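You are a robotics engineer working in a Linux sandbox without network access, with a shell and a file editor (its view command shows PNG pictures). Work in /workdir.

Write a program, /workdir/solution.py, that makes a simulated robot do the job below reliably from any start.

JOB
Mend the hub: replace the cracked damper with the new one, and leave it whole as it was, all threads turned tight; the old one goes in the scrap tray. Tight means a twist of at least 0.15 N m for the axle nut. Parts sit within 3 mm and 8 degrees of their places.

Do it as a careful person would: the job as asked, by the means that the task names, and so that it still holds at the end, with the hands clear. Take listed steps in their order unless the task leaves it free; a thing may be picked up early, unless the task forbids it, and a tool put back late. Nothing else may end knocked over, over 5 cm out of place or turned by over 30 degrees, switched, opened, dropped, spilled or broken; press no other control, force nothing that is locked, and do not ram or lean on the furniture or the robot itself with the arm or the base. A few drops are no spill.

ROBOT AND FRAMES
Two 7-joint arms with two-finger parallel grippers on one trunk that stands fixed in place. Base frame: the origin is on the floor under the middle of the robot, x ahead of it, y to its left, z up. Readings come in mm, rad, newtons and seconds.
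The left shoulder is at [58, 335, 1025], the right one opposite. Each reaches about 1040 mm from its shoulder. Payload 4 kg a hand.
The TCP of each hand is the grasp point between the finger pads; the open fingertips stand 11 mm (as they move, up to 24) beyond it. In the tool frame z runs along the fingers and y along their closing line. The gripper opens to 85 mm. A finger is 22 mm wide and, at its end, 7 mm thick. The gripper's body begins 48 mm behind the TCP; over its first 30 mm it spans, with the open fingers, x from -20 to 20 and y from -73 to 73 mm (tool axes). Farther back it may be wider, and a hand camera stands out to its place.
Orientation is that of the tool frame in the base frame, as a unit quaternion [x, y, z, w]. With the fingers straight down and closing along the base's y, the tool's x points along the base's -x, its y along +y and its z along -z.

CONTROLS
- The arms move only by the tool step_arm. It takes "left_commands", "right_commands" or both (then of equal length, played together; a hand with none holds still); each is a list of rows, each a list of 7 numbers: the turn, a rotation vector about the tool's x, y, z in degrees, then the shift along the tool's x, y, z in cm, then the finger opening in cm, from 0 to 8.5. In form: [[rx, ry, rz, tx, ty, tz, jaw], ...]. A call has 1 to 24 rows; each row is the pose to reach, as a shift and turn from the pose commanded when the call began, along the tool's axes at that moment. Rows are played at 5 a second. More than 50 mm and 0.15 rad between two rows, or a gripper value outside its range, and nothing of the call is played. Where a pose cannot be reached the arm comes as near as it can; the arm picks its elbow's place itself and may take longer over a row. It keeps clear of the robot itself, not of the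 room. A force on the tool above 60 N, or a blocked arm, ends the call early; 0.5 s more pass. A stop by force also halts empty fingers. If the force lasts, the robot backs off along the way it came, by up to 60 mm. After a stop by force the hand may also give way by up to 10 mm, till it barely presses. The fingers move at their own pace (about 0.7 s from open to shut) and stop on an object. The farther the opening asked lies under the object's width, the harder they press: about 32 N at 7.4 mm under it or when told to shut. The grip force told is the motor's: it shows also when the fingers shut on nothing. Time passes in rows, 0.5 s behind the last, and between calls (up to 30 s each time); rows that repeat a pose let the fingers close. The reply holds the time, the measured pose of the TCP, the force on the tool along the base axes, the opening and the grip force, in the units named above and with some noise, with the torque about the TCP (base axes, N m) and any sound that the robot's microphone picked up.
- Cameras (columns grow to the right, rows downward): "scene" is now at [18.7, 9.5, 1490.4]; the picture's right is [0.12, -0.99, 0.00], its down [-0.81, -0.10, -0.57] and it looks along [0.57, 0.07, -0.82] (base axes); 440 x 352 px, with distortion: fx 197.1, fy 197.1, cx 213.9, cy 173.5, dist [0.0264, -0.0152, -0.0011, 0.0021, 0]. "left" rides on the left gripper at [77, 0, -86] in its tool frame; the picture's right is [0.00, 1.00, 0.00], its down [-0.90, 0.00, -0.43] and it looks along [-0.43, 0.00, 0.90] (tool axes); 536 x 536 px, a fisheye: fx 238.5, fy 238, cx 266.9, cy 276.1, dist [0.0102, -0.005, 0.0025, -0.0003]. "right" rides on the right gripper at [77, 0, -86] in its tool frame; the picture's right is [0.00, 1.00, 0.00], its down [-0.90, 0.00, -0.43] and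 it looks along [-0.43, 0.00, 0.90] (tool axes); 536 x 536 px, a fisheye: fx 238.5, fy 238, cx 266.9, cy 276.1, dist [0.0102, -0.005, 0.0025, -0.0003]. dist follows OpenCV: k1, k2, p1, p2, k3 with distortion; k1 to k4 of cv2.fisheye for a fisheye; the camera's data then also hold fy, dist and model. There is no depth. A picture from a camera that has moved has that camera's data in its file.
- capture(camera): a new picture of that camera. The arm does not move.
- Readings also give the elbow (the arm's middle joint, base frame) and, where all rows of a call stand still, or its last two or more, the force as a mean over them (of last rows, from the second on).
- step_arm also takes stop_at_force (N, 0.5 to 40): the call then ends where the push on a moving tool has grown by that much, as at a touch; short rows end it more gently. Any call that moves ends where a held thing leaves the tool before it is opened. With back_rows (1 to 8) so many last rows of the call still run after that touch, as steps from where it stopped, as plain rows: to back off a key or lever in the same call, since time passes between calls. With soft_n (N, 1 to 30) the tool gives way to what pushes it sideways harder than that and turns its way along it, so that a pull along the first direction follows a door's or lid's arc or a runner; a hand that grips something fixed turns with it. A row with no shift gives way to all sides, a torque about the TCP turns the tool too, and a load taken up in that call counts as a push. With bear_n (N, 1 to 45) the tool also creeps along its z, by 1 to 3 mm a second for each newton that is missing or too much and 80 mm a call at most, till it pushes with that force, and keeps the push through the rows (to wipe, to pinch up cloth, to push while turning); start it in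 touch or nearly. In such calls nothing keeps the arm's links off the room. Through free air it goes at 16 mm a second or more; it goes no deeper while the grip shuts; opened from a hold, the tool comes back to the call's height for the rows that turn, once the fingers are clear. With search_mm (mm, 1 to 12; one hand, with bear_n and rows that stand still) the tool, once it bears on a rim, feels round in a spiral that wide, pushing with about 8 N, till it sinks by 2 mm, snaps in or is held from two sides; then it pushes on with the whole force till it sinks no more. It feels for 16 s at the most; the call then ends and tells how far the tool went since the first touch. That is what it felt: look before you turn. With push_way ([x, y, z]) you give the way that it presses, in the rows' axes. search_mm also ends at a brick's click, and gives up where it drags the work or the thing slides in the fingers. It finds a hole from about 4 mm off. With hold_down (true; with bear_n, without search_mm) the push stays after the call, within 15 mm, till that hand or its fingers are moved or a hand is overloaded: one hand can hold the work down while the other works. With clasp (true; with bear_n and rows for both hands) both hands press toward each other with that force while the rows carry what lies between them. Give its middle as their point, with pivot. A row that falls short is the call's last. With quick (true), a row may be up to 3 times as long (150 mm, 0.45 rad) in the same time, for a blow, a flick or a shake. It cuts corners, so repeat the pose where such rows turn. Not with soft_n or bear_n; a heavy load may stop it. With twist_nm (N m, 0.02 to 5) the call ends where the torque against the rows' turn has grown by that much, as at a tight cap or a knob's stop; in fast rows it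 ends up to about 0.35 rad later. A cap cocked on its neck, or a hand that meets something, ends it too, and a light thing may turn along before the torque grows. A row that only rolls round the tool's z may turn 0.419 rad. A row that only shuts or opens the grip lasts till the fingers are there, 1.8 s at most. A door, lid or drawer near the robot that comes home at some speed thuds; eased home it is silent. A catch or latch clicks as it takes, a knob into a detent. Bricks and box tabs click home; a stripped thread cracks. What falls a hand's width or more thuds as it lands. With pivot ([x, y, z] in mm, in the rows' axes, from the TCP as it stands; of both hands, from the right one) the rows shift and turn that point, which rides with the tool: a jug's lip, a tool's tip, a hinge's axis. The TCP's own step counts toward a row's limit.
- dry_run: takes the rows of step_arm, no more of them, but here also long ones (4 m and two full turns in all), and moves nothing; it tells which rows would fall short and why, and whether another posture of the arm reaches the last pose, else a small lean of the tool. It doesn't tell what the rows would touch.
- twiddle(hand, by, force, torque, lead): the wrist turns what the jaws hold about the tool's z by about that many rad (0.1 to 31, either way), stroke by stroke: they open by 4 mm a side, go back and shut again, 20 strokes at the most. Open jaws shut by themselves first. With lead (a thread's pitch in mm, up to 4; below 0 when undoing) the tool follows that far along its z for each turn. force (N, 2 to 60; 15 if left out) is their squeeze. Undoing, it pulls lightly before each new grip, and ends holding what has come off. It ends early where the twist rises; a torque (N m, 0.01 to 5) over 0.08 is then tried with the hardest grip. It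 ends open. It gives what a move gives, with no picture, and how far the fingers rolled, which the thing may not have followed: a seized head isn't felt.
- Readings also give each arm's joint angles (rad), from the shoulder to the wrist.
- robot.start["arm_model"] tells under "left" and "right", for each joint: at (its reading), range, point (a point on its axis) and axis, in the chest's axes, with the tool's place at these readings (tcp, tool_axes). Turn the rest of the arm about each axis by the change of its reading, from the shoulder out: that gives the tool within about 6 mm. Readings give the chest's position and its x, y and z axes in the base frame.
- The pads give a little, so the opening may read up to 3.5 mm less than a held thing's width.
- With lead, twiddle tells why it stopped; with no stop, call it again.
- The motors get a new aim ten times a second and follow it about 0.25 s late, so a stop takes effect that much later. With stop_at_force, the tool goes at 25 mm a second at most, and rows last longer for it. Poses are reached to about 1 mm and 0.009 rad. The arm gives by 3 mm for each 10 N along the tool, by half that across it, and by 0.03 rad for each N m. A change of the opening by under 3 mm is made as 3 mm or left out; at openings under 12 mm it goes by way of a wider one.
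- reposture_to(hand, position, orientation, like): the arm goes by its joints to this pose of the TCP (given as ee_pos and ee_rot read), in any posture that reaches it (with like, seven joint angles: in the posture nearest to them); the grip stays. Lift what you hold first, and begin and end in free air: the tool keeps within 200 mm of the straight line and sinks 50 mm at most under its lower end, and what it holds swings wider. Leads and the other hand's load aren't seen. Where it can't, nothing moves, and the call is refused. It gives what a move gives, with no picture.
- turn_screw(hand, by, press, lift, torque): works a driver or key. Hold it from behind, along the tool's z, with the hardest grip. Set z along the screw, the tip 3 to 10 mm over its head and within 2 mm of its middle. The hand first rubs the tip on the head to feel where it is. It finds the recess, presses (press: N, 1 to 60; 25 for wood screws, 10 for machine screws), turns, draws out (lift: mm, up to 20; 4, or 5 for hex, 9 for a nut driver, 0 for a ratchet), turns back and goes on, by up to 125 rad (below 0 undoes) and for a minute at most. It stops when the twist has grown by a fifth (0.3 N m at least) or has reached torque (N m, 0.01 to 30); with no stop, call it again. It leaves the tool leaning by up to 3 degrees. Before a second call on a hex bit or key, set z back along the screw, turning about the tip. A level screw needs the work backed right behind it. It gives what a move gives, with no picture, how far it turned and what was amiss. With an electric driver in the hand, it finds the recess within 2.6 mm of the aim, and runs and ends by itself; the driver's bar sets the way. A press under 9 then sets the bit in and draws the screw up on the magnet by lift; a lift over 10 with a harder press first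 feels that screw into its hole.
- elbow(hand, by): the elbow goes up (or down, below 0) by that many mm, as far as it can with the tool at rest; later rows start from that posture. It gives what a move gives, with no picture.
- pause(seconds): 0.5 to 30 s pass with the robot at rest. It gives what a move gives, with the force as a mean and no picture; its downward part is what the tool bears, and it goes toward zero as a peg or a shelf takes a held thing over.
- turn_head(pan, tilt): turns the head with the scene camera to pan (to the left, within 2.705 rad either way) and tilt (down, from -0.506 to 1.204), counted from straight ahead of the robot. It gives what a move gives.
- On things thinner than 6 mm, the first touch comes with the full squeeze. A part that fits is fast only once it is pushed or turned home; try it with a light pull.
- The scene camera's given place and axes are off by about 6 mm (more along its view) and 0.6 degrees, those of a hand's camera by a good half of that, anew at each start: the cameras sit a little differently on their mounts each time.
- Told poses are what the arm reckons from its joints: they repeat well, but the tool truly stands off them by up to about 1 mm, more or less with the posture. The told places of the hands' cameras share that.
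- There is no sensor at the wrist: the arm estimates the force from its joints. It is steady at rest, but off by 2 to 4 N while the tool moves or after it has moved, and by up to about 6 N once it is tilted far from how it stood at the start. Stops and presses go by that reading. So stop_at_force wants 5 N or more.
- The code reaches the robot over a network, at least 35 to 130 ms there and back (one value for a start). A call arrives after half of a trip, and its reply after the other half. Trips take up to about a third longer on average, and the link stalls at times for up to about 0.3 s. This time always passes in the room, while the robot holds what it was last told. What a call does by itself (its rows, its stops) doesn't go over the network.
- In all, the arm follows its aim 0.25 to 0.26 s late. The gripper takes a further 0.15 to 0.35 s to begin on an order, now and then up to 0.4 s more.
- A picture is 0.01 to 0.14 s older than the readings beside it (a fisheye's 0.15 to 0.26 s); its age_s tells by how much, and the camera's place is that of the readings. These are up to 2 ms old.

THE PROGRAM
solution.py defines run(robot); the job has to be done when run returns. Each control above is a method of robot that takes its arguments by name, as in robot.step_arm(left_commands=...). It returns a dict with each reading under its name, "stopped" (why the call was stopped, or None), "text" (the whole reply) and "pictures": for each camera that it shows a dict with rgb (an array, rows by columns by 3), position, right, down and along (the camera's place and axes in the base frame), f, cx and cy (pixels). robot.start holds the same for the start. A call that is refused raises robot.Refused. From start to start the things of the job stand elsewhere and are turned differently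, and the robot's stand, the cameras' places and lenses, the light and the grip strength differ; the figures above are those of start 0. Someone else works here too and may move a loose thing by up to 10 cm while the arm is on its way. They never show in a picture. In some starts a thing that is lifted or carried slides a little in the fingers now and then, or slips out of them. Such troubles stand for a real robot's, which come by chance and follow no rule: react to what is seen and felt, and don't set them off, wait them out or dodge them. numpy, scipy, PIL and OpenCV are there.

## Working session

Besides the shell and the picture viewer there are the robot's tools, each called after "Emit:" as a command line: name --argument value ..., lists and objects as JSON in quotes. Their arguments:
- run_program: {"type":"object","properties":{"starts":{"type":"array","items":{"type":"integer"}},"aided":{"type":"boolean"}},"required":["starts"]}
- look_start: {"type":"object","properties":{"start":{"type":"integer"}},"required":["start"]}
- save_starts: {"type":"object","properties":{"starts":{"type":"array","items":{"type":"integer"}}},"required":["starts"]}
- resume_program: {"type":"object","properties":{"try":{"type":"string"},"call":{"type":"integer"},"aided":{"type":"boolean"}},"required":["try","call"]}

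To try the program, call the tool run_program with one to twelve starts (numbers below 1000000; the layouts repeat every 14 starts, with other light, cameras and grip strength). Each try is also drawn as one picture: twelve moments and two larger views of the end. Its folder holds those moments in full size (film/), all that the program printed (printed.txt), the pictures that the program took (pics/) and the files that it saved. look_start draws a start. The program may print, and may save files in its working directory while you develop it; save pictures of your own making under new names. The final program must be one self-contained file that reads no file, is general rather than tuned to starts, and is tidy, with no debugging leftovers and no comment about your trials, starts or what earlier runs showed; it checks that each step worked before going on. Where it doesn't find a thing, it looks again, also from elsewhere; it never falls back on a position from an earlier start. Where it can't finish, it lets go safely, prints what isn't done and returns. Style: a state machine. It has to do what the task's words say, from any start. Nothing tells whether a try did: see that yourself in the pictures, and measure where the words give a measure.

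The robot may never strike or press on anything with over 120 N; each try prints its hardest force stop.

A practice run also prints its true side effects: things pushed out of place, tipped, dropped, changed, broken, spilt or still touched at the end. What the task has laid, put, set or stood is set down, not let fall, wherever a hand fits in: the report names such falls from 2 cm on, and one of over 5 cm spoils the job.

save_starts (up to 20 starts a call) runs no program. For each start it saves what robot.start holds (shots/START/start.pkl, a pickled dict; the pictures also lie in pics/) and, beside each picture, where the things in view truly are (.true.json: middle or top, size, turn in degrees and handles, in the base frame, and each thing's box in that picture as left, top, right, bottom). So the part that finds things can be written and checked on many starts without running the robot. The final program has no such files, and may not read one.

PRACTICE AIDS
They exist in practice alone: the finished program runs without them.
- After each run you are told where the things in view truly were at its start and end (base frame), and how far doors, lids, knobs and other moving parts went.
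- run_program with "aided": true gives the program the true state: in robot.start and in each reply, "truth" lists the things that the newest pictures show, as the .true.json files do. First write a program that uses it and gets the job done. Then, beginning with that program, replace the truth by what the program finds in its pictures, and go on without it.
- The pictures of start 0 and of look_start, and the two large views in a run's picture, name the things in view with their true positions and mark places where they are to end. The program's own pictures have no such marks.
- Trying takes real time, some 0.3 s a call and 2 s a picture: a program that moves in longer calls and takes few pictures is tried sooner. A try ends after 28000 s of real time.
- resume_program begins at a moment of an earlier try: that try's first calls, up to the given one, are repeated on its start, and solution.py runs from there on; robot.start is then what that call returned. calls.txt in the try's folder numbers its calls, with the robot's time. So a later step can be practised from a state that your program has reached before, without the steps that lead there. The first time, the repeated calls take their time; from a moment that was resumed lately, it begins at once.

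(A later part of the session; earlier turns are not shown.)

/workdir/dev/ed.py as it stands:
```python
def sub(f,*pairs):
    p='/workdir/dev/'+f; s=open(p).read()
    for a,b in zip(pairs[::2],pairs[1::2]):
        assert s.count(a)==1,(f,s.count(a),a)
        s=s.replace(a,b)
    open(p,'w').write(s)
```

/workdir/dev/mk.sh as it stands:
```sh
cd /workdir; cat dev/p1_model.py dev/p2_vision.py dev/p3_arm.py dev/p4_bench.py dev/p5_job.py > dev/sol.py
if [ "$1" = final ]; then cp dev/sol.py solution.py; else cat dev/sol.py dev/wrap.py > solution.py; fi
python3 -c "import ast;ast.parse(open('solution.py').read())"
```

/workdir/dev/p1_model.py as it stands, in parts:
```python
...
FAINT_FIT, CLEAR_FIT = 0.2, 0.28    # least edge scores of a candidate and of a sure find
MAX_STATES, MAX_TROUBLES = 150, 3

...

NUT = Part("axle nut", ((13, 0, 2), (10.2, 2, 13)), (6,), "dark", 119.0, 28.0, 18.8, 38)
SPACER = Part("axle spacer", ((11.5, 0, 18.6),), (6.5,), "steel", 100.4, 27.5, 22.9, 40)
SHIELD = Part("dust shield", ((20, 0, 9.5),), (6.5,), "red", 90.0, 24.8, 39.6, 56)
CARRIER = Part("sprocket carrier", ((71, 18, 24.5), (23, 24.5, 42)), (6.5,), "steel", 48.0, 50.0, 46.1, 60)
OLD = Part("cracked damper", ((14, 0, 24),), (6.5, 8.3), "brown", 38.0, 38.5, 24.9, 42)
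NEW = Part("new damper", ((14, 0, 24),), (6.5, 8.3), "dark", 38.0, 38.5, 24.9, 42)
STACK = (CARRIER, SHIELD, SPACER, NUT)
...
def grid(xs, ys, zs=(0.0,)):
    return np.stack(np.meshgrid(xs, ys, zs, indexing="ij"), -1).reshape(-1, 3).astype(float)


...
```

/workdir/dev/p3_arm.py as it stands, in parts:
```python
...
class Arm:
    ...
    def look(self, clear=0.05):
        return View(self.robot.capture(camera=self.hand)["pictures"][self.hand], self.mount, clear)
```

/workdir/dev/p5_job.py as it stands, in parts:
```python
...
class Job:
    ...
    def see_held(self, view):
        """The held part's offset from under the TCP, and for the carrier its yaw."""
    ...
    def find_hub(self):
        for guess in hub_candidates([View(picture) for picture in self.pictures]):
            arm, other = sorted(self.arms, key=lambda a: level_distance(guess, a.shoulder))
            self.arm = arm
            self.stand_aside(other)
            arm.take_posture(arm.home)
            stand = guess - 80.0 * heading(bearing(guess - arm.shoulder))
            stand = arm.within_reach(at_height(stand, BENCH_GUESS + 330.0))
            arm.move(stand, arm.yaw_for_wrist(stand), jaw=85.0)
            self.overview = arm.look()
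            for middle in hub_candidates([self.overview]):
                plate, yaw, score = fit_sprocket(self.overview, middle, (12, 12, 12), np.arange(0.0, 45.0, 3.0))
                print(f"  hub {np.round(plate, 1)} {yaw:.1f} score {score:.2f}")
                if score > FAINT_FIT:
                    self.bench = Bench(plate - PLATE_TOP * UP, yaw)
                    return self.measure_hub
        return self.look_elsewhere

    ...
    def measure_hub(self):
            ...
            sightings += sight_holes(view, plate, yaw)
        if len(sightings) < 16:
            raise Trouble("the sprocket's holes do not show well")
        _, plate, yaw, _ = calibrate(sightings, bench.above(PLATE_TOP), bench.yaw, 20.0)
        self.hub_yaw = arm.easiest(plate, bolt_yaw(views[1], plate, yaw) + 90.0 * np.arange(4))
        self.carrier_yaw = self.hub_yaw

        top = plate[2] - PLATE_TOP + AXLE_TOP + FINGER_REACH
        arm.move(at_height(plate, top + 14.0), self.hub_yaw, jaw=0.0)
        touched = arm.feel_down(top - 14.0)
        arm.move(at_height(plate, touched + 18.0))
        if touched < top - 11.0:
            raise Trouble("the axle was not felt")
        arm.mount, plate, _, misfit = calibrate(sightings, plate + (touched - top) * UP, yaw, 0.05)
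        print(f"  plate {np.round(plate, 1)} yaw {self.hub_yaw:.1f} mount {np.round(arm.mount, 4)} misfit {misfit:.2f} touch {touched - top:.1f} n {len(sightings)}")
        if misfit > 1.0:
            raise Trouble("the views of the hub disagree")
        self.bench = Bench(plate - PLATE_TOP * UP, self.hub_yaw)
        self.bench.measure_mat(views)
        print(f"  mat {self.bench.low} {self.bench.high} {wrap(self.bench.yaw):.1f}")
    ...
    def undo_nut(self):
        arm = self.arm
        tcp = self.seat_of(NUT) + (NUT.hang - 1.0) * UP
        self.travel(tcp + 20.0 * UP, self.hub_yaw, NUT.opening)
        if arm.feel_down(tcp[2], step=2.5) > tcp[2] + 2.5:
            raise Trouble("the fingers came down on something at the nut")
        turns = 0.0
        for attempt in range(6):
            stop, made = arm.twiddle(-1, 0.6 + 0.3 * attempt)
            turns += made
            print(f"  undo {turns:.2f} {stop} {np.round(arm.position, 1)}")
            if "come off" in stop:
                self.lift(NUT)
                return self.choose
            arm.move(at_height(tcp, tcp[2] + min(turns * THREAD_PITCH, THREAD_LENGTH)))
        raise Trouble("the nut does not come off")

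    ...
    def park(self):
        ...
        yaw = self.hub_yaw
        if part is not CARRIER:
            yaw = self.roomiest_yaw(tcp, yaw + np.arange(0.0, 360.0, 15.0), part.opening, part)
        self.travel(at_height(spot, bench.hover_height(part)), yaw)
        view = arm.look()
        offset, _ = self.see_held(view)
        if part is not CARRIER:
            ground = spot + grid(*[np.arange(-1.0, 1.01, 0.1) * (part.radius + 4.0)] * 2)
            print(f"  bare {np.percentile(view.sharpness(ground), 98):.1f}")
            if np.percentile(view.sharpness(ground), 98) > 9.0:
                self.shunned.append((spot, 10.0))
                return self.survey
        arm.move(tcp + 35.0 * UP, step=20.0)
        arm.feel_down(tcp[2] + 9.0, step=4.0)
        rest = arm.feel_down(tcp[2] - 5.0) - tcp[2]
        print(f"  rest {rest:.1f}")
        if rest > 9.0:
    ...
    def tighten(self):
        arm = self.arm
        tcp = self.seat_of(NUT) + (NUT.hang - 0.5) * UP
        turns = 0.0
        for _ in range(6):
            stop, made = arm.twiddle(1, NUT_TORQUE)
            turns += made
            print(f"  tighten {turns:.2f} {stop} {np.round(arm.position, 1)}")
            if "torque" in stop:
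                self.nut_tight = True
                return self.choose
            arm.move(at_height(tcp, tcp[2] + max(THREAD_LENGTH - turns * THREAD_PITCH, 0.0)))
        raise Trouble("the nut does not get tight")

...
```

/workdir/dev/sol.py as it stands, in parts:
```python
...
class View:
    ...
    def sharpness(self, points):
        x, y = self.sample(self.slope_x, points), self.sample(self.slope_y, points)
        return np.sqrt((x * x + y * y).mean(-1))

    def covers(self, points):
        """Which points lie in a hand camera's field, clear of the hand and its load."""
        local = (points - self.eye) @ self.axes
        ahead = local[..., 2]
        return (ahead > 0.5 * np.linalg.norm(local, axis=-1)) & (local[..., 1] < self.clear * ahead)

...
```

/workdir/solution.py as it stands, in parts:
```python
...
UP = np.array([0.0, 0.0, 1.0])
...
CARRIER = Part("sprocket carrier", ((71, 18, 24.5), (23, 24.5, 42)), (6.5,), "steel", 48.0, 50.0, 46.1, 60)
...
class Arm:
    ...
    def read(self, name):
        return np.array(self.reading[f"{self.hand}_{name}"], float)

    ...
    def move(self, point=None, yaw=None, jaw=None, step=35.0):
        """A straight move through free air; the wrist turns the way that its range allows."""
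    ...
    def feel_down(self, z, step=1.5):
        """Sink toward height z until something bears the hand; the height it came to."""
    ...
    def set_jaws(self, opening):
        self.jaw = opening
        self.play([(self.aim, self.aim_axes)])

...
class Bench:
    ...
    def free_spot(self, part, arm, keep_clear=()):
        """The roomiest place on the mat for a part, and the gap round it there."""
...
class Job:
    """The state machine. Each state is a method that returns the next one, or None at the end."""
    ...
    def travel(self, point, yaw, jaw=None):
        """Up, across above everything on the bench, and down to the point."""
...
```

View /workdir/dev/o.png

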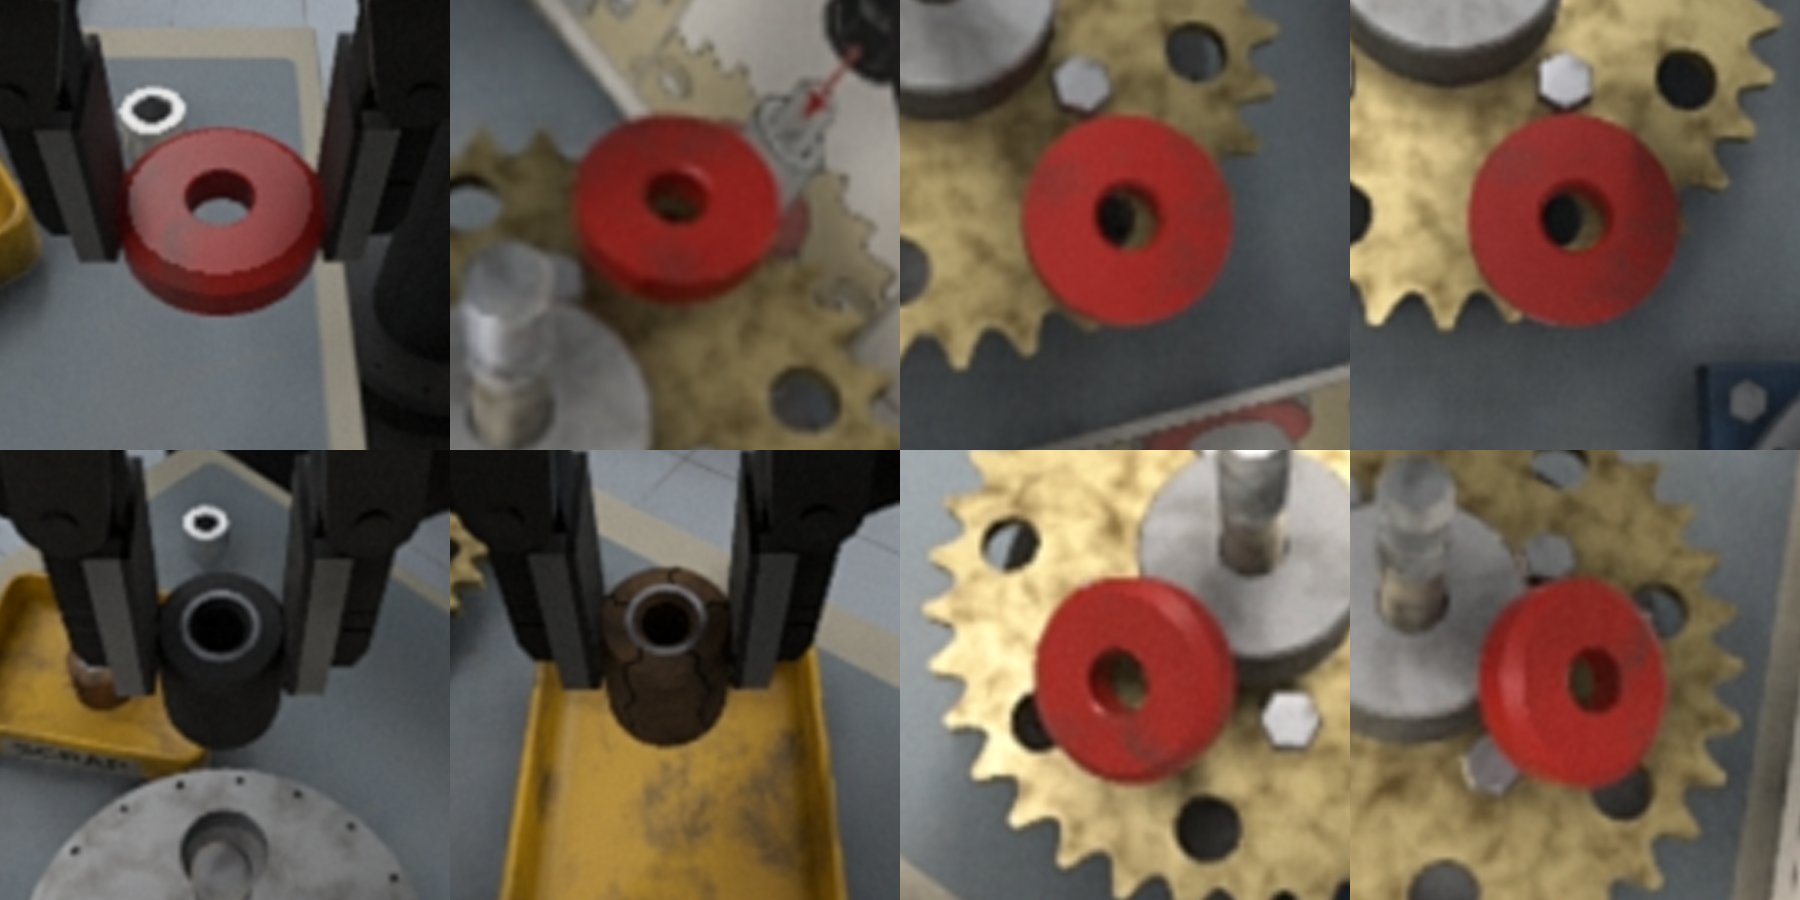

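```bash
cd /workdir; sh dev/mk.sh; cat >> solution.py <<'E'

def _exp(self):
    arm,b=self.arm,self.bench
    spot=b.free_spot(CARRIER,arm)[0]
    self.travel(spot+60*UP,self.hub_yaw,0.0)
    for w in (0,19,23,28,34,40,46,56,70,85):
        arm.move(spot+34*UP,jaw=float(w)); arm.set_jaws(float(w))
        z=arm.feel_down(spot[2]+5)
        print(w,arm.width,round(z-740,2),arm.read('force'))
    arm.move(spot+60*UP)
    return None
Job.choose=_exp
E
```

```text
(no output)
```

Emit:
run_program --starts '[0,11,4]' --aided true

```text
start 0: the program ran to its end; ended at 112 s after 59 calls; force stops 0; side effects: none; picture: runs/016_start0/film.png
truly, at the start (base frame, mm): damper middle [526.0, 91.0, 752.0], turned -132.0 degrees; sprocket carrier middle [627.0, -12.0, 809.0], turned -45.0 degrees; dust shield middle [627.0, -12.0, 835.0], turned -45.0 degrees; axle spacer middle [627.0, -12.0, 850.0], turned -45.0 degrees; axle nut middle [627.0, -12.0, 866.0], turned -45.0 degrees; scrap tray top [497.0, -68.0, 744.0], turned 79.0 degrees; scrap tray middle [497.0, -68.0, 753.0], turned 79.0 degrees
truly, at the end (base frame, mm): damper middle [526.0, 91.0, 752.0], turned -132.0 degrees; sprocket carrier middle [627.0, -12.0, 809.0], turned -45.0 degrees; dust shield middle [627.0, -12.0, 835.0], turned -45.0 degrees; axle spacer middle [627.0, -12.0, 850.0], turned -45.0 degrees; axle nut middle [627.0, -12.0, 866.0], turned -45.0 degrees; cracked damper middle [594.0, -12.0, 790.0], turned -45.0 degrees; scrap tray top [497.0, -68.0, 744.0], turned 79.0 degrees
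[0] find_hub 
  hub [627.  -12.7 817.3] 0.0 score 0.67
[4] measure_hub 
  plate [627.7 -11.4 812.2] yaw 225.1 mount [-1.2562e+00 -2.9219e+00  5.4535e+00  2.5000e-03  1.3000e-03  2.0000e-04] misfit 0.15 touch -7.4 n 29
  mat [-212. -174.] [ 96. 202.] 45.1
  stock (array([499.6842041 , -66.1195755 , 739.70043326]), np.float64(80.64029693603516)) {'new damper': [528.0, 91.0, 740.0]}
0 0.0 23.8 [-0.2 -0.5  2.5]
19 18.8 24.0 [-0.6  0.8  1.2]
23 22.9 23.8 [0.5 1.3 2.3]
28 28.1 23.6 [ 0.2 -0.4  1.7]
34 33.9 23.1 [-0.2  0.1  1.4]
40 40.0 22.4 [-0.8 -0.3  1.2]
46 45.5 21.6 [-1.2 -0.2  1.4]
56 55.7 19.7 [-0.9 -0.6  2.2]
70 69.9 16.1 [-0.7 -0.4  1.8]
85 85.3 11.0 [-0.6 -0.6  1.7]
Not done: {'sprocket carrier': 'hub', 'dust shield': 'hub', 'axle spacer': 'hub', 'axle nut': 'hub', 'cracked damper': 'hub', 'new damper': 'bench'}
calls 59 real 36

start 11: the program ran to its end; ended at 111 s after 59 calls; force stops 0; side effects: none; picture: runs/016_start11/film.png
truly, at the start (base frame, mm): damper middle [468.0, 411.0, 752.0], turned 50.0 degrees; sprocket carrier middle [452.0, 585.0, 809.0], turned 0.0 degrees; dust shield middle [452.0, 585.0, 835.0], turned 0.0 degrees; axle spacer middle [452.0, 585.0, 850.0], turned 0.0 degrees; axle nut middle [452.0, 585.0, 866.0], turned 0.0 degrees; scrap tray top [326.0, 495.0, 744.0], turned 15.0 degrees; scrap tray middle [326.0, 495.0, 753.0], turned 15.0 degrees; leaflet middle [473.0, 794.0, 873.0], turned 0.0 degrees
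truly, at the end (base frame, mm): damper middle [468.0, 411.0, 752.0], turned 50.0 degrees; sprocket carrier middle [452.0, 585.0, 809.0], turned 0.0 degrees; dust shield middle [452.0, 585.0, 835.0], turned 0.0 degrees; axle spacer middle [452.0, 585.0, 850.0], turned 0.0 degrees; axle nut middle [452.0, 585.0, 866.0], turned 0.0 degrees; scrap tray top [326.0, 495.0, 744.0], turned 15.0 degrees; scrap tray middle [326.0, 495.0, 753.0], turned 15.0 degrees
[0] find_hub 
  hub [449.8 582.2 810.5] 0.3 score 0.63
[4] measure_hub 
  plate [452.7 584.3 812.3] yaw 270.4 mount [ 1.0811e+00 -4.8700e+00 -1.8728e+00 -4.0000e-03 -2.4000e-03 -3.5000e-03] misfit 0.11 touch 0.4 n 29
  mat [-212. -172.] [100. 200.] 90.4
  stock (array([327.72451782, 495.27438354, 739.79998857]), np.float64(15.28903865814209)) {'new damper': [470.0, 411.0, 740.0]}
0 0.0 24.0 [ 2.3 -0.7 -0.2]
19 18.8 24.1 [ 1.   0.4 -0.8]
23 22.8 24.0 [ 1.7  0.7 -1.3]
28 28.0 23.8 [ 1.2  0.9 -0.6]
34 34.0 23.1 [ 0.9  0.2 -0.4]
40 40.0 22.5 [ 0.   0.4 -0.2]
46 46.0 21.6 [ 0.6  0.1 -0.9]
56 56.0 19.8 [ 1.3 -0.3 -2.9]
70 70.0 16.4 [1.6 0.5 0.7]
85 85.2 11.0 [ 1.7  0.9 -1.2]
Not done: {'sprocket carrier': 'hub', 'dust shield': 'hub', 'axle spacer': 'hub', 'axle nut': 'hub', 'cracked damper': 'hub', 'new damper': 'bench'}
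calls 59 real 37

start 4: the program ran to its end; ended at 108 s after 59 calls; force stops 0; side effects: none; picture: runs/016_start4/film.png
truly, at the start (base frame, mm): damper middle [500.0, -110.0, 752.0], turned -64.0 degrees; sprocket carrier middle [592.0, -48.0, 809.0], turned -45.0 degrees; dust shield middle [592.0, -48.0, 835.0], turned -45.0 degrees; axle nut middle [592.0, -48.0, 866.0], turned -45.0 degrees; scrap tray top [455.0, -6.0, 744.0], turned 45.0 degrees; scrap tray middle [455.0, -6.0, 753.0], turned 45.0 degrees; leaflet middle [740.0, 84.0, 873.0], turned -46.0 degrees
truly, at the end (base frame, mm): damper middle [500.0, -110.0, 752.0], turned -64.0 degrees; sprocket carrier middle [592.0, -48.0, 809.0], turned -45.0 degrees; dust shield middle [592.0, -48.0, 835.0], turned -45.0 degrees; axle spacer middle [592.0, -48.0, 850.0], turned -45.0 degrees; axle nut middle [592.0, -48.0, 866.0], turned -45.0 degrees; scrap tray top [455.0, -6.0, 744.0], turned 45.0 degrees
[0] find_hub 
  hub [594.1 -46.1 808.7] -0.3 score 0.67
[4] measure_hub 
  plate [592.2 -47.1 811.8] yaw 224.7 mount [ 6.837e-01 -1.395e-01  2.527e-01 -5.600e-03 -6.000e-04 -3.700e-03] misfit 0.09 touch 0.5 n 29
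  mat [-212. -172.] [ 98. 202.] 44.7
  stock (array([457.89157104,  -4.29680634, 739.29998002]), np.float64(44.7032585144043)) {'new damper': [499.0, -108.0, 739.0]}
0 0.0 23.4 [ 0.   0.2 -0.2]
19 18.9 23.5 [ 0.1 -0.6  1.1]
23 22.9 23.4 [-0.1 -0.5  0.2]
28 28.1 23.3 [-0.5 -0.6  2. ]
34 34.0 22.6 [-0.4  0.3  1.5]
40 40.0 22.0 [ 0.5 -0.6 -1.2]
46 45.9 21.1 [-1.3 -0.6  0.1]
56 55.9 19.1 [-0.2  0.2  0.3]
70 69.9 15.7 [ 0.6 -0.6 -0.2]
85 85.1 10.3 [ 0.2  0.2 -0.7]
Not done: {'sprocket carrier': 'hub', 'dust shield': 'hub', 'axle spacer': 'hub', 'axle nut': 'hub', 'cracked damper': 'hub', 'new damper': 'bench'}
calls 59 real 36
```

```bash
cd /workdir; cat > dev/e7.py <<'E'
from ed import sub
sub('p1_model.py','"dark", 119.0, 28.0,','"dark", 119.0, 27.5,','100.4, 27.5,','100.4, 25.5,',
'((20, 0, 9.5),), (6.5,), "red", 90.0, 24.8,','((20, 0, 6.5), (17.5, 6.5, 9.5)), (6.5,), "red", 90.0, 23.2,',
'48.0, 50.0,','48.0, 47.3,','"brown", 38.0, 38.5','"brown", 38.0, 37.6','"dark", 38.0, 38.5','"dark", 38.0, 37.6','MAX_STATES, MAX_TROUBLES = 150, 3','MAX_STATES, MAX_TROUBLES = 55, 3')
sub('p5_job.py','top + 14.0','top + 18.0','top - 14.0','top - 20.0','top - 11.0','top - 17.0',
'''        view = arm.look()
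        offset, _ = self.see_held(view)
        if part is not CARRIER:
            ground = spot + grid(*[np.arange(-1.0, 1.01, 0.1) * (part.radius + 4.0)] * 2)
''','''        view = arm.look(clear=-0.06)
        offset, _ = self.see_held(view)
        if part is not CARRIER:
            ground = spot + grid(*[np.arange(-1.0, 1.01, 0.1) * (part.radius + 4.0)] * 2)
            ground = ground[view.covers(ground)]
''','''print(f"  bare {np.percentile(view.sharpness(ground), 98):.1f}")''','''print(f"  bare {np.percentile(view.sharpness(ground), 98):.1f} of {len(ground)}")''',
'(NUT.hang - 1.0) * UP','(NUT.hang - 0.5) * UP')
E
cd dev; python3 e7.py; cd ..; sh dev/mk.sh; cat > dev/sum.py <<'E'
import sys,glob,re,ast
# summary of a batch: troubles, slides and the true poses just after each trouble
for d in sorted(glob.glob(f'/workdir/runs/{sys.argv[1]}_*'),key=lambda d:int(re.findall(r'\d+$',d)[0])):
    P=open(d+'/printed.txt').read().split('\n'); print('=====',d[14:],P[-3][:150],'|',P[-2])
    st=''
    for l in P:
        if l.startswith('['): st=l
        m=re.match(r'\s+(rest|home) (\S+)',l)
        if m and abs(float(m[2]))>1.3: print('  ',st,l[:40])
        elif re.match(r'\s+(search|!!)',l) and 'first touch' not in l or re.match(r'[a-z_]+: ',l): print('  ',st,l[:170])
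E
```

```text
(no output)
```

Emit:
run_program --starts '[0,1,2,3,4,5,6,7,8,9,10,11]' --aided true

```text
start 0: the program ran to its end; ended at 600 s after 216 calls; force stops 0; side effects: rh spacer is still touched; picture: runs/017_start0/film.png
truly, at the start (base frame, mm): damper middle [526.0, 91.0, 752.0], turned -132.0 degrees; sprocket carrier middle [627.0, -12.0, 809.0], turned -45.0 degrees; dust shield middle [627.0, -12.0, 835.0], turned -45.0 degrees; axle spacer middle [627.0, -12.0, 850.0], turned -45.0 degrees; axle nut middle [627.0, -12.0, 866.0], turned -45.0 degrees; scrap tray top [497.0, -68.0, 744.0], turned 79.0 degrees; scrap tray middle [497.0, -68.0, 753.0], turned 79.0 degrees
truly, at the end (base frame, mm): damper middle [594.0, -12.0, 790.0], turned 169.0 degrees; sprocket carrier middle [627.0, -13.0, 809.0], turned -45.0 degrees; dust shield middle [627.0, -13.0, 836.0], turned -59.0 degrees; axle spacer middle [357.0, -386.0, 1128.0], turned -97.0 degrees; axle nut middle [688.0, -110.0, 747.0], turned -120.0 degrees; cracked damper middle [500.0, -67.0, 756.0], turned 28.0 degrees; scrap tray top [498.0, -68.0, 744.0], turned 79.0 degrees
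: [-0.2  0.6  0. ] yaw 0.0 score 0.36
  entry -5.6
  home 0.6 [1.1 0.2 1.6]
  see new damper: [594.6 -12.1 779.5] yaw None score 0.25 steel
[127] fetch sprocket carrier
  see sprocket carrier: [ 604.3 -185.2  739.7] yaw 0.29999999999999993 score 0.25 steel
[131] survey sprocket carrier
  stock (array([500.85705566, -67.3136673 , 739.70030063]), np.float64(79.23101806640625)) {'axle nut': [690.0, -110.0, 740.0], 'axle spacer': [410.0, -21.0, 740.0], 'dust shield': [458.0, 57.0, 740.0], 'sprocket carrier': [636.0, -179.0, 740.0]}
[138] fetch sprocket carrier
  see sprocket carrier: [ 626.2 -165.3  739.7] yaw 45.0 score 0.27 steel
[141] survey sprocket carrier
  stock (array([500.02972412, -66.53207397, 739.70030063]), np.float64(79.9361801147461)) {'axle nut': [690.0, -110.0, 740.0], 'axle spacer': [410.0, -21.0, 740.0], 'dust shield': [458.0, 57.0, 740.0], 'sprocket carrier': [636.0, -179.0, 740.0]}
[148] fetch sprocket carrier
  see sprocket carrier: [ 626.6 -166.2  739.7] yaw 45.3 score 0.26 steel
[151] survey sprocket carrier
  stock (array([500.32824707, -65.4594574 , 739.70030063]), np.float64(79.9361801147461)) {'axle nut': [690.0, -110.0, 740.0], 'axle spacer': [410.0, -21.0, 740.0], 'dust shield': [458.0, 57.0, 740.0], 'sprocket carrier': [635.0, -178.0, 740.0]}
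[158] fetch sprocket carrier
  see sprocket carrier: [ 622.6 -183.8  739.7] yaw 66.3 score 0.25 steel
[161] survey sprocket carrier
  stock (array([500.54153442, -65.53276825, 739.70030063]), np.float64(79.63927459716797)) {'axle nut': [690.0, -110.0, 740.0], 'axle spacer': [410.0, -21.0, 740.0], 'dust shield': [458.0, 57.0, 740.0], 'sprocket carrier': [656.0, -235.0, 740.0]}
[168] fetch sprocket carrier
  see sprocket carrier: [ 656.1 -235.7  739.7] yaw 45.0 score 0.70 steel
[177] fit sprocket carrier
  held sprocket carrier: [-0.6 -0.4 -0.6] yaw 0.3 score 0.52
  entry -5.6
  home 0.2 [ 0.1 -0.5 -3.6]
  see sprocket carrier: [627.6 -11.9 787.9] yaw 45.0 score 0.70 steel
[187] fetch dust shield
  see dust shield: [458.   56.8 739.7] yaw None score 0.42 red
[196] fit dust shield
  held dust shield: [ 0.  -0.4  0. ] yaw 0.0 score 0.46
  entry -6.1
  home 0.4 [-1.1 -2.   6. ]
  see dust shield: [627.6 -11.9 829.7] yaw None score 0.46 brown
[206] fetch axle spacer
  see axle spacer: [409.5 -20.7 739.7] yaw None score 0.59 steel
Not done: {'sprocket carrier': 'hub', 'dust shield': 'hub', 'axle spacer': 'hand', 'axle nut': 'bench', 'cracked damper': 'tray', 'new damper': 'hub'}
calls 216 real 281

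start 1: the program ran to its end; ended at 756 s after 212 calls; force stops 0; side effects: none; picture: runs/017_start1/film.png
truly, at the start (base frame, mm): damper middle [558.0, 145.0, 752.0], turned -80.0 degrees; sprocket carrier middle [663.0, 23.0, 809.0], turned -45.0 degrees; dust shield middle [663.0, 23.0, 835.0], turned -45.0 degrees; axle nut middle [663.0, 23.0, 866.0], turned -45.0 degrees; scrap tray top [513.0, -18.0, 744.0], turned 65.0 degrees; scrap tray middle [513.0, -18.0, 753.0], turned 65.0 degrees
truly, at the end (base frame, mm): sprocket carrier middle [663.0, 23.0, 809.0], turned -45.0 degrees; dust shield middle [662.0, 23.0, 835.0], turned -45.0 degrees; axle spacer middle [662.0, 23.0, 850.0], turned -39.0 degrees; axle nut middle [663.0, 23.0, 866.0], turned -74.0 degrees; cracked damper middle [515.0, -19.0, 756.0], turned -161.0 degrees; scrap tray top [513.0, -19.0, 744.0], turned 65.0 degrees
loat64(64.04735565185547)) {'new damper': [559.0, 146.0, 740.0], 'axle nut': [561.0, 79.0, 740.0], 'axle spacer': [422.0, 12.0, 740.0], 'dust shield': [500.0, 103.0, 740.0]}
[81] park sprocket carrier
  park sprocket carrier at [ 605. -121.  740.] local [-142.  -62.    0.] gap 13
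  held sprocket carrier: [0.6 0.6 0. ] yaw 0.0 score 0.55
  rest 0.2
  see sprocket carrier: [ 605.3 -121.9  739.6] yaw 45.0 score 0.62 steel
[91] find_cracked cracked damper
  damper [1. 0. 0.] score 0.45 red 0.22 brown
  damper [1.2 0.4 0. ] score 0.65 red 0.03 dark
  damper [1. 0. 0.] score 0.63 red 0.03 dark
  damper [1.  0.4 0. ] score 0.55 red 0.03 dark
[95] take_off cracked damper
[101] scrap cracked damper
  held cracked damper: [-0.6  0.6  0. ] yaw 0.0 score 0.29
  tray (array([513.45599365, -17.82980728, 739.60026681]), np.float64(64.04735565185547))
  see cracked damper: [513.4 -19.6 743.6] yaw None score 0.39 brown
[110] fetch new damper
  see new damper: [558.  144.9 739.6] yaw None score 0.54 dark
[119] fit new damper
  held new damper: [1.2 1.8 0. ] yaw 0.0 score 0.38
  entry -6.4
  home 0.7 [ 0.6 -1.3  2. ]
  see new damper: [629.   23.2 781. ] yaw None score 0.32 steel
[128] fetch sprocket carrier
  see sprocket carrier: [ 604.8 -121.7  739.6] yaw 45.0 score 0.60 steel
[139] fit sprocket carrier
  held sprocket carrier: [ 0.6  0.4 -1.4] yaw -0.3 score 0.48
  entry -6.4
  home -0.1 [ 0.6 -0.2 -3.4]
  see sprocket carrier: [662.   23.  786.9] yaw 45.0 score 0.56 steel
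[149] fetch dust shield
  see dust shield: [500.8 103.3 739.6] yaw None score 0.46 red
[158] fit dust shield
  held dust shield: [0.4 0.4 0. ] yaw 0.0 score 0.35
  entry -6.7
  home 0.9 [ 1.3 -0.3  0.2]
  see dust shield: [662.   23.  828.8] yaw None score 0.33 red
[168] fetch axle spacer
  see axle spacer: [422.4  12.3 739.6] yaw None score 0.36 steel
[177] fit axle spacer
  held axle spacer: [1.2 0.6 0. ] yaw 0.0 score 0.33
  entry -6.4
  home -0.5 [-0.1  1.   4.3]
  see axle spacer: [662.   23.  841.4] yaw None score 0.37 dark
[187] fetch axle nut
  see axle nut: [560.5  78.8 739.6] yaw None score 0.40 dark
[195] fit axle nut
  held axle nut: [-1.4  1.2  0. ] yaw 0.0 score 0.34
  entry -4.6
  home 2.8 [ 1.7 -0.1  0.4]
[203] tighten 
  tighten 2.42  [662.1  24.  893.5]
  tighten 4.92  [662.   23.8 888.1]
  tighten 6.10 the twist at the wrist rose to the torque asked for [662.3  23.7 885.6]
[208] check 
  see axle nut: [662.   23.  856.6] yaw None score 0.44 dark
The hub is mended.
calls 212 real 341

start 2: the program ran to its end; ended at 748 s after 212 calls; force stops 0; side effects: none; picture: runs/017_start2/film.png
truly, at the start (base frame, mm): damper middle [600.0, -24.0, 752.0], turned 86.0 degrees; sprocket carrier middle [663.0, 94.0, 809.0], turned -45.0 degrees; dust shield middle [663.0, 94.0, 835.0], turned -45.0 degrees; axle spacer middle [663.0, 94.0, 850.0], turned -45.0 degrees; axle nut middle [663.0, 94.0, 866.0], turned -45.0 degrees; scrap tray top [516.0, 58.0, 744.0], turned 133.0 degrees; scrap tray middle [516.0, 58.0, 753.0], turned 133.0 degrees
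truly, at the end (base frame, mm): sprocket carrier middle [663.0, 94.0, 809.0], turned -45.0 degrees; dust shield middle [662.0, 94.0, 835.0], turned -46.0 degrees; axle spacer middle [663.0, 93.0, 850.0], turned -45.0 degrees; axle nut middle [663.0, 94.0, 866.0], turned 105.0 degrees; cracked damper middle [520.0, 57.0, 756.0], turned -93.0 degrees; scrap tray top [517.0, 58.0, 744.0], turned 133.0 degrees
np.float64(131.58441162109375)) {'new damper': [600.0, -25.0, 740.0], 'axle nut': [636.0, -91.0, 740.0], 'axle spacer': [570.0, -88.0, 740.0], 'dust shield': [671.0, -40.0, 740.0]}
[82] park sprocket carrier
  park sprocket carrier at [562. 207. 740.] local [  8. 153.   0.] gap 20
  held sprocket carrier: [ 0.3  0.6 -0.3] yaw 0.0 score 0.45
  rest 0.2
  see sprocket carrier: [561.  205.8 740.2] yaw 44.7 score 0.60 steel
[92] find_cracked cracked damper
  damper [0.6 0.  0. ] score 0.43 red 0.26 brown
  damper [0.6 0.  0. ] score 0.61 red 0.07 dark
  damper [0.6 0.2 0. ] score 0.61 red 0.06 dark
  damper [0.6 0.  0. ] score 0.55 red 0.05 dark
[95] take_off cracked damper
[101] scrap cracked damper
  held cracked damper: [-2.  -1.8  0. ] yaw 0.0 score 0.30
  tray (array([516.08642578,  57.5659256 , 740.20027655]), np.float64(131.0080909729004))
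  see cracked damper: [521.4  55.3 744.2] yaw None score 0.40 brown
[110] fetch new damper
  see new damper: [601.9 -25.5 740.2] yaw None score 0.55 dark
[119] fit new damper
  held new damper: [ 1.  -0.6  0. ] yaw 0.0 score 0.37
  entry -6.1
  home 0.5 [0.3 0.8 0.7]
  see new damper: [630.2  92.3 777.2] yaw None score 0.27 steel
[129] fetch sprocket carrier
  see sprocket carrier: [561.  206.3 740.2] yaw 44.7 score 0.58 steel
[139] fit sprocket carrier
  held sprocket carrier: [-0.1  0.5 -0.1] yaw 0.0 score 0.46
  entry -5.7
  home 0.4 [ 1.4  1.6 -4.7]
  see sprocket carrier: [663.2  92.1 788. ] yaw 44.7 score 0.53 steel
[149] fetch dust shield
  see dust shield: [670.9 -39.4 740.2] yaw None score 0.41 red
[159] fit dust shield
  held dust shield: [-0.2  0.4  0. ] yaw 0.0 score 0.35
  entry -6.4
  home 0.7 [0.9 0.7 1.5]
  see dust shield: [663.2  92.1 831.2] yaw None score 0.35 red
[169] fetch axle spacer
  see axle spacer: [570.3 -88.3 740.2] yaw None score 0.42 steel
[178] fit axle spacer
  held axle spacer: [1.2 0.4 0. ] yaw 0.0 score 0.36
  entry -5.7
  home -0.1 [-1.2  1.6  6. ]
  see axle spacer: [663.2  92.1 837.6] yaw None score 0.41 steel
[187] fetch axle nut
  see axle nut: [636.2 -90.4 740.2] yaw None score 0.42 dark
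[196] fit axle nut
  held axle nut: [-1.6  0.4  0. ] yaw 0.0 score 0.36
  entry -6.6
  home 0.8 [1.6 0.6 0.3]
[203] tighten 
  tighten 2.42  [662.5  94.3 891.9]
  tighten 4.42  [663.2  93.7 888.7]
  tighten 6.10 the twist at the wrist rose to the torque asked for [662.3  94.3 887.4]
[208] check 
  see axle nut: [663.2  92.1 856.6] yaw None score 0.46 dark
The hub is mended.
calls 212 real 340

start 3: the program ran to its end; ended at 758 s after 214 calls; force stops 0; side effects: none; picture: runs/017_start3/film.png
truly, at the start (base frame, mm): damper middle [689.0, 7.0, 752.0], turned -107.0 degrees; sprocket carrier middle [663.0, 165.0, 809.0], turned -45.0 degrees; dust shield middle [663.0, 165.0, 835.0], turned -45.0 degrees; axle spacer middle [663.0, 165.0, 850.0], turned -45.0 degrees; axle nut middle [663.0, 165.0, 866.0], turned -45.0 degrees; scrap tray top [533.0, 93.0, 744.0], turned -5.0 degrees; scrap tray middle [533.0, 93.0, 753.0], turned -5.0 degrees
truly, at the end (base frame, mm): sprocket carrier middle [662.0, 165.0, 809.0], turned -46.0 degrees; dust shield middle [662.0, 165.0, 835.0], turned -45.0 degrees; axle spacer middle [662.0, 165.0, 850.0], turned -41.0 degrees; axle nut middle [663.0, 165.0, 866.0], turned 102.0 degrees; cracked damper middle [535.0, 96.0, 756.0], turned -48.0 degrees; scrap tray top [534.0, 93.0, 744.0], turned -5.0 degrees
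 spacer': [430.0, 156.0, 740.0], 'dust shield': [733.0, 63.0, 740.0]}
[81] park sprocket carrier
  park sprocket carrier at [525. 244. 740.] local [-42. 153.   0.] gap 25
  held sprocket carrier: [0.4 0.4 0. ] yaw 0.0 score 0.44
  rest -0.1
  see sprocket carrier: [525.2 244.5 740.4] yaw 44.7 score 0.58 steel
[91] find_cracked cracked damper
  damper [1.2 0.  0. ] score 0.44 red 0.26 brown
  damper [ 1.  -0.4  0. ] score 0.61 red 0.06 dark
  damper [ 0.6 -0.6  0. ] score 0.61 red 0.06 dark
  damper [ 0.6 -0.4  0. ] score 0.53 red 0.06 dark
[94] take_off cracked damper
[100] scrap cracked damper
  held cracked damper: [0.4 0.8 0. ] yaw 0.0 score 0.31
  tray (array([533.77270508,  93.35224915, 740.40013287]), np.float64(174.3883056640625))
  see cracked damper: [535.8  96.  744.4] yaw None score 0.47 brown
[109] fetch new damper
  see new damper: [688.6   7.  740.4] yaw None score 0.51 dark
[113] fetch new damper
  see new damper: [688.6   7.2 740.4] yaw None score 0.51 dark
[123] fit new damper
  held new damper: [-0.8  0.8  0. ] yaw 0.0 score 0.37
  entry -5.3
  home 0.9 [ 1.  -2.2  0.7]
  see new damper: [628.9 165.5 777.2] yaw None score 0.35 steel
[132] fetch sprocket carrier
  see sprocket carrier: [525.2 244.7 740.4] yaw 44.7 score 0.55 steel
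[142] fit sprocket carrier
  held sprocket carrier: [ 0.6 -0.3  0.1] yaw 0.0 score 0.46
  entry -6.3
  home 0.9 [ 2.   0.9 -4. ]
  see sprocket carrier: [661.9 165.  788.4] yaw 44.0 score 0.54 steel
[152] fetch dust shield
  see dust shield: [733.2  63.1 740.4] yaw None score 0.35 red
[162] fit dust shield
  held dust shield: [-0.2 -0.   0. ] yaw 0.0 score 0.35
  entry -6.2
  home 0.5 [-1.8  0.4  6.8]
  see dust shield: [661.9 165.  831. ] yaw None score 0.32 red
[172] fetch axle spacer
  see axle spacer: [430.1 156.  740.4] yaw None score 0.38 steel
[181] fit axle spacer
  held axle spacer: [0.2 0.6 0. ] yaw 0.0 score 0.31
  entry -6.2
  home -0.0 [ 0.6 -1.2  1.7]
  see axle spacer: [661.9 165.  838.8] yaw None score 0.37 steel
[191] fetch axle nut
  see axle nut: [ 6.126e+02 -4.000e-01  7.404e+02] yaw None score 0.36 dark
[199] fit axle nut
  held axle nut: [0.6 0.2 0. ] yaw 0.0 score 0.32
  entry -6.0
  home 0.2 [-0.6 -1.3  2.7]
[205] tighten 
  tighten 2.42  [662.8 164.2 891.6]
  tighten 4.42  [662.4 164.1 889.1]
  tighten 6.10 the twist at the wrist rose to the torque asked for [662.2 164.9 887.8]
[210] check 
  see axle nut: [661.9 165.  856.8] yaw None score 0.43 dark
The hub is mended.
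calls 214 real 340

start 4: the program ran to its end; ended at 551 s after 181 calls; force stops 0; side effects: rh cracked is still touched; picture: runs/017_start4/film.png
truly, at the start (base frame, mm): damper middle [500.0, -110.0, 752.0], turned -64.0 degrees; sprocket carrier middle [592.0, -48.0, 809.0], turned -45.0 degrees; dust shield middle [592.0, -48.0, 835.0], turned -45.0 degrees; axle nut middle [592.0, -48.0, 866.0], turned -45.0 degrees; scrap tray top [455.0, -6.0, 744.0], turned 45.0 degrees; scrap tray middle [455.0, -6.0, 753.0], turned 45.0 degrees; leaflet middle [740.0, 84.0, 873.0], turned -46.0 degrees
truly, at the end (base frame, mm): damper middle [625.0, -48.0, 790.0], turned -45.0 degrees; damper middle [592.0, -15.0, 790.0], turned -45.0 degrees; damper middle [500.0, -110.0, 752.0], turned -64.0 degrees; damper middle [592.0, -81.0, 790.0], turned -45.0 degrees; sprocket carrier middle [563.0, -220.0, 761.0], turned -45.0 degrees; dust shield middle [430.0, -142.0, 745.0], turned -60.0 degrees; axle spacer middle [698.0, -100.0, 749.0], turned -105.0 degrees; axle nut middle [650.0, -150.0, 747.0], turned -120.0 degrees; cracked damper middle [351.0, -387.0, 1124.0], turned 65.0 degrees; scrap tray top [455.0, -6.0, 744.0], turned 45.0 degrees
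urvey cracked damper
  stock (array([458.38427734,  -4.97080231, 739.39995725]), np.float64(44.76810836791992)) {'new damper': [499.0, -108.0, 739.0], 'axle nut': [652.0, -150.0, 739.0], 'axle spacer': [700.0, -100.0, 739.0], 'dust shield': [430.0, -142.0, 739.0], 'sprocket carrier': [565.0, -220.0, 739.0]}
[130] scrap cracked damper
  held cracked damper: [-0.6 -0.6  0. ] yaw 0.0 score 0.41
[133] survey cracked damper
  stock (array([458.38427734,  -4.97079468, 739.39995725]), np.float64(44.768096923828125)) {'new damper': [499.0, -108.0, 739.0], 'axle nut': [652.0, -150.0, 739.0], 'axle spacer': [700.0, -100.0, 739.0], 'dust shield': [430.0, -142.0, 739.0], 'sprocket carrier': [565.0, -220.0, 739.0]}
[140] scrap cracked damper
  held cracked damper: [-0.4 -0.2  0. ] yaw 0.0 score 0.41
[143] survey cracked damper
  stock (array([458.38430786,  -4.97080994, 739.39995725]), np.float64(44.768089294433594)) {'new damper': [499.0, -108.0, 739.0], 'axle nut': [652.0, -150.0, 739.0], 'axle spacer': [700.0, -100.0, 739.0], 'dust shield': [430.0, -142.0, 739.0], 'sprocket carrier': [565.0, -220.0, 739.0]}
[150] scrap cracked damper
  held cracked damper: [-0.6 -0.   0. ] yaw 0.0 score 0.40
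[153] survey cracked damper
  stock (array([458.38427734,  -4.97080231, 739.39995725]), np.float64(44.76810836791992)) {'new damper': [499.0, -108.0, 739.0], 'axle nut': [652.0, -150.0, 739.0], 'axle spacer': [700.0, -100.0, 739.0], 'dust shield': [430.0, -142.0, 739.0], 'sprocket carrier': [565.0, -220.0, 739.0]}
[160] scrap cracked damper
  held cracked damper: [-0.6 -0.4  0. ] yaw 0.0 score 0.40
[163] survey cracked damper
  stock (array([456.83352661,  -5.49319458, 739.39995725]), np.float64(44.058712005615234)) {'new damper': [499.0, -108.0, 739.0], 'axle nut': [652.0, -150.0, 739.0], 'axle spacer': [700.0, -100.0, 739.0], 'dust shield': [430.0, -142.0, 739.0], 'sprocket carrier': [565.0, -220.0, 739.0]}
[170] scrap cracked damper
  held cracked damper: [-0.8 -0.2  0. ] yaw 0.0 score 0.40
[173] survey cracked damper
  stock (array([456.44064331,  -4.5357666 , 739.39995725]), np.float64(44.768096923828125)) {'new damper': [499.0, -108.0, 739.0], 'axle nut': [652.0, -150.0, 739.0], 'axle spacer': [700.0, -100.0, 739.0], 'dust shield': [430.0, -142.0, 739.0], 'sprocket carrier': [565.0, -220.0, 739.0]}
Not done: {'sprocket carrier': 'bench', 'dust shield': 'bench', 'axle spacer': 'bench', 'axle nut': 'bench', 'cracked damper': 'hand', 'new damper': 'bench'}
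calls 181 real 294

start 5: the program ran to its end; ended at 558 s after 181 calls; force stops 0; side effects: rh cracked is still touched; picture: runs/017_start5/film.png
truly, at the start (base frame, mm): damper middle [520.0, -24.0, 752.0], turned 35.0 degrees; sprocket carrier middle [627.0, -83.0, 809.0], turned -45.0 degrees; dust shield middle [627.0, -83.0, 835.0], turned -45.0 degrees; axle nut middle [627.0, -83.0, 866.0], turned -45.0 degrees; scrap tray top [690.0, -221.0, 744.0], turned -127.0 degrees
truly, at the end (base frame, mm): damper middle [627.0, -50.0, 790.0], turned -45.0 degrees; damper middle [520.0, -24.0, 752.0], turned 35.0 degrees; damper middle [627.0, -116.0, 790.0], turned -45.0 degrees; sprocket carrier middle [455.0, -111.0, 761.0], turned -45.0 degrees; dust shield middle [564.0, -263.0, 745.0], turned -75.0 degrees; axle spacer middle [576.0, 24.0, 749.0], turned 15.0 degrees; axle nut middle [571.0, -184.0, 747.0], turned 180.0 degrees; cracked damper middle [361.0, -380.0, 1124.0], turned -168.0 degrees; scrap tray top [690.0, -221.0, 744.0], turned -127.0 degrees
[123] survey cracked damper
  stock (array([ 691.04998779, -219.42211914,  739.59981618]), np.float64(52.6618537902832)) {'new damper': [521.0, -24.0, 740.0], 'axle nut': [572.0, -186.0, 740.0], 'axle spacer': [577.0, 24.0, 740.0], 'dust shield': [565.0, -263.0, 740.0], 'sprocket carrier': [456.0, -112.0, 740.0]}
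[130] scrap cracked damper
  held cracked damper: [ 0.  -0.6  0. ] yaw 0.0 score 0.42
[133] survey cracked damper
  stock (array([ 690.90655518, -220.17230225,  739.59981618]), np.float64(52.83243179321289)) {'new damper': [521.0, -24.0, 740.0], 'axle nut': [572.0, -186.0, 740.0], 'axle spacer': [577.0, 24.0, 740.0], 'dust shield': [565.0, -263.0, 740.0], 'sprocket carrier': [456.0, -112.0, 740.0]}
[140] scrap cracked damper
  held cracked damper: [ 0.2 -0.   0. ] yaw 0.0 score 0.40
[143] survey cracked damper
  stock (array([ 691.01000977, -220.42422485,  739.59981618]), np.float64(53.1973991394043)) {'new damper': [521.0, -24.0, 740.0], 'axle nut': [572.0, -186.0, 740.0], 'axle spacer': [577.0, 24.0, 740.0], 'dust shield': [565.0, -263.0, 740.0], 'sprocket carrier': [456.0, -112.0, 740.0]}
[150] scrap cracked damper
  held cracked damper: [-0.4 -0.4  0. ] yaw 0.0 score 0.41
[153] survey cracked damper
  stock (array([ 690.58215332, -220.23034668,  739.59981618]), np.float64(52.83242416381836)) {'new damper': [521.0, -24.0, 740.0], 'axle nut': [572.0, -186.0, 740.0], 'axle spacer': [577.0, 24.0, 740.0], 'dust shield': [565.0, -263.0, 740.0], 'sprocket carrier': [456.0, -112.0, 740.0]}
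[160] scrap cracked damper
  held cracked damper: [-0.2 -0.2  0. ] yaw 0.0 score 0.42
[163] survey cracked damper
  stock (array([ 690.88299561, -219.09407043,  739.59981618]), np.float64(53.19738006591797)) {'new damper': [521.0, -24.0, 740.0], 'axle nut': [572.0, -186.0, 740.0], 'axle spacer': [577.0, 24.0, 740.0], 'dust shield': [565.0, -263.0, 740.0], 'sprocket carrier': [456.0, -112.0, 740.0]}
[170] scrap cracked damper
  held cracked damper: [-0.4 -0.4  0. ] yaw 0.0 score 0.43
[173] survey cracked damper
  stock (array([ 690.70898438, -220.00854492,  739.59981618]), np.float64(52.6618537902832)) {'new damper': [521.0, -24.0, 740.0], 'axle nut': [572.0, -186.0, 740.0], 'axle spacer': [577.0, 24.0, 740.0], 'dust shield': [565.0, -263.0, 740.0], 'sprocket carrier': [456.0, -112.0, 740.0]}
Not done: {'sprocket carrier': 'bench', 'dust shield': 'bench', 'axle spacer': 'bench', 'axle nut': 'bench', 'cracked damper': 'hand', 'new damper': 'bench'}
calls 181 real 285

start 6: the program ran to its end; ended at 598 s after 225 calls; force stops 0; side effects: none; picture: runs/017_start6/film.png
truly, at the start (base frame, mm): damper middle [518.0, -68.0, 752.0], turned -170.0 degrees; sprocket carrier middle [663.0, -48.0, 809.0], turned -45.0 degrees; dust shield middle [663.0, -48.0, 835.0], turned -45.0 degrees; axle spacer middle [663.0, -48.0, 850.0], turned -45.0 degrees; axle nut middle [663.0, -48.0, 866.0], turned -45.0 degrees; scrap tray top [579.0, 50.0, 744.0], turned -171.0 degrees; scrap tray middle [579.0, 50.0, 753.0], turned -171.0 degrees; leaflet middle [808.0, 98.0, 873.0], turned -45.0 degrees
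truly, at the end (base frame, mm): damper middle [630.0, -47.0, 790.0], turned 161.0 degrees; sprocket carrier middle [663.0, -48.0, 809.0], turned -45.0 degrees; dust shield middle [663.0, -47.0, 836.0], turned -36.0 degrees; axle spacer middle [662.0, -48.0, 850.0], turned -41.0 degrees; axle nut middle [575.0, -123.0, 747.0], turned -15.0 degrees; cracked damper middle [581.0, 52.0, 756.0], turned -35.0 degrees; scrap tray top [580.0, 51.0, 744.0], turned -171.0 degrees
 damper
[98] scrap cracked damper
  held cracked damper: [-0.4  0.4  0. ] yaw 0.0 score 0.37
  tray (array([579.2444458 ,  52.14413452, 740.1999765 ]), np.float64(9.025111198425293))
  see cracked damper: [581.2  53.  744.2] yaw None score 0.49 brown
[107] fetch new damper
  see new damper: [518.2 -67.4 740.2] yaw None score 0.66 dark
[116] fit new damper
  held new damper: [1.  0.2 0. ] yaw 0.0 score 0.40
  entry -6.0
  home 0.3 [-3.4 -0.4 -0.1]
  see new damper: [629.6 -47.  785.8] yaw None score 0.33 steel
[125] fetch sprocket carrier
  see sprocket carrier: [ 628.8 -220.4  740.2] yaw 0.29999999999999993 score 0.33 steel
fetch: the jaws did not shut on the sprocket carrier
[134] recover sprocket carrier
[135] fetch sprocket carrier
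  see sprocket carrier: [ 615.  -217.2  740.2] yaw 65.0 score 0.37 steel
[138] fetch sprocket carrier
  see sprocket carrier: [ 610.5 -209.7  740.2] yaw 70.0 score 0.39 steel
[142] fetch sprocket carrier
  see sprocket carrier: [ 595.8 -212.7  740.2] yaw 42.4 score 0.73 steel
[146] fetch sprocket carrier
  see sprocket carrier: [ 595.1 -212.7  740.2] yaw 42.3 score 0.75 steel
[156] fit sprocket carrier
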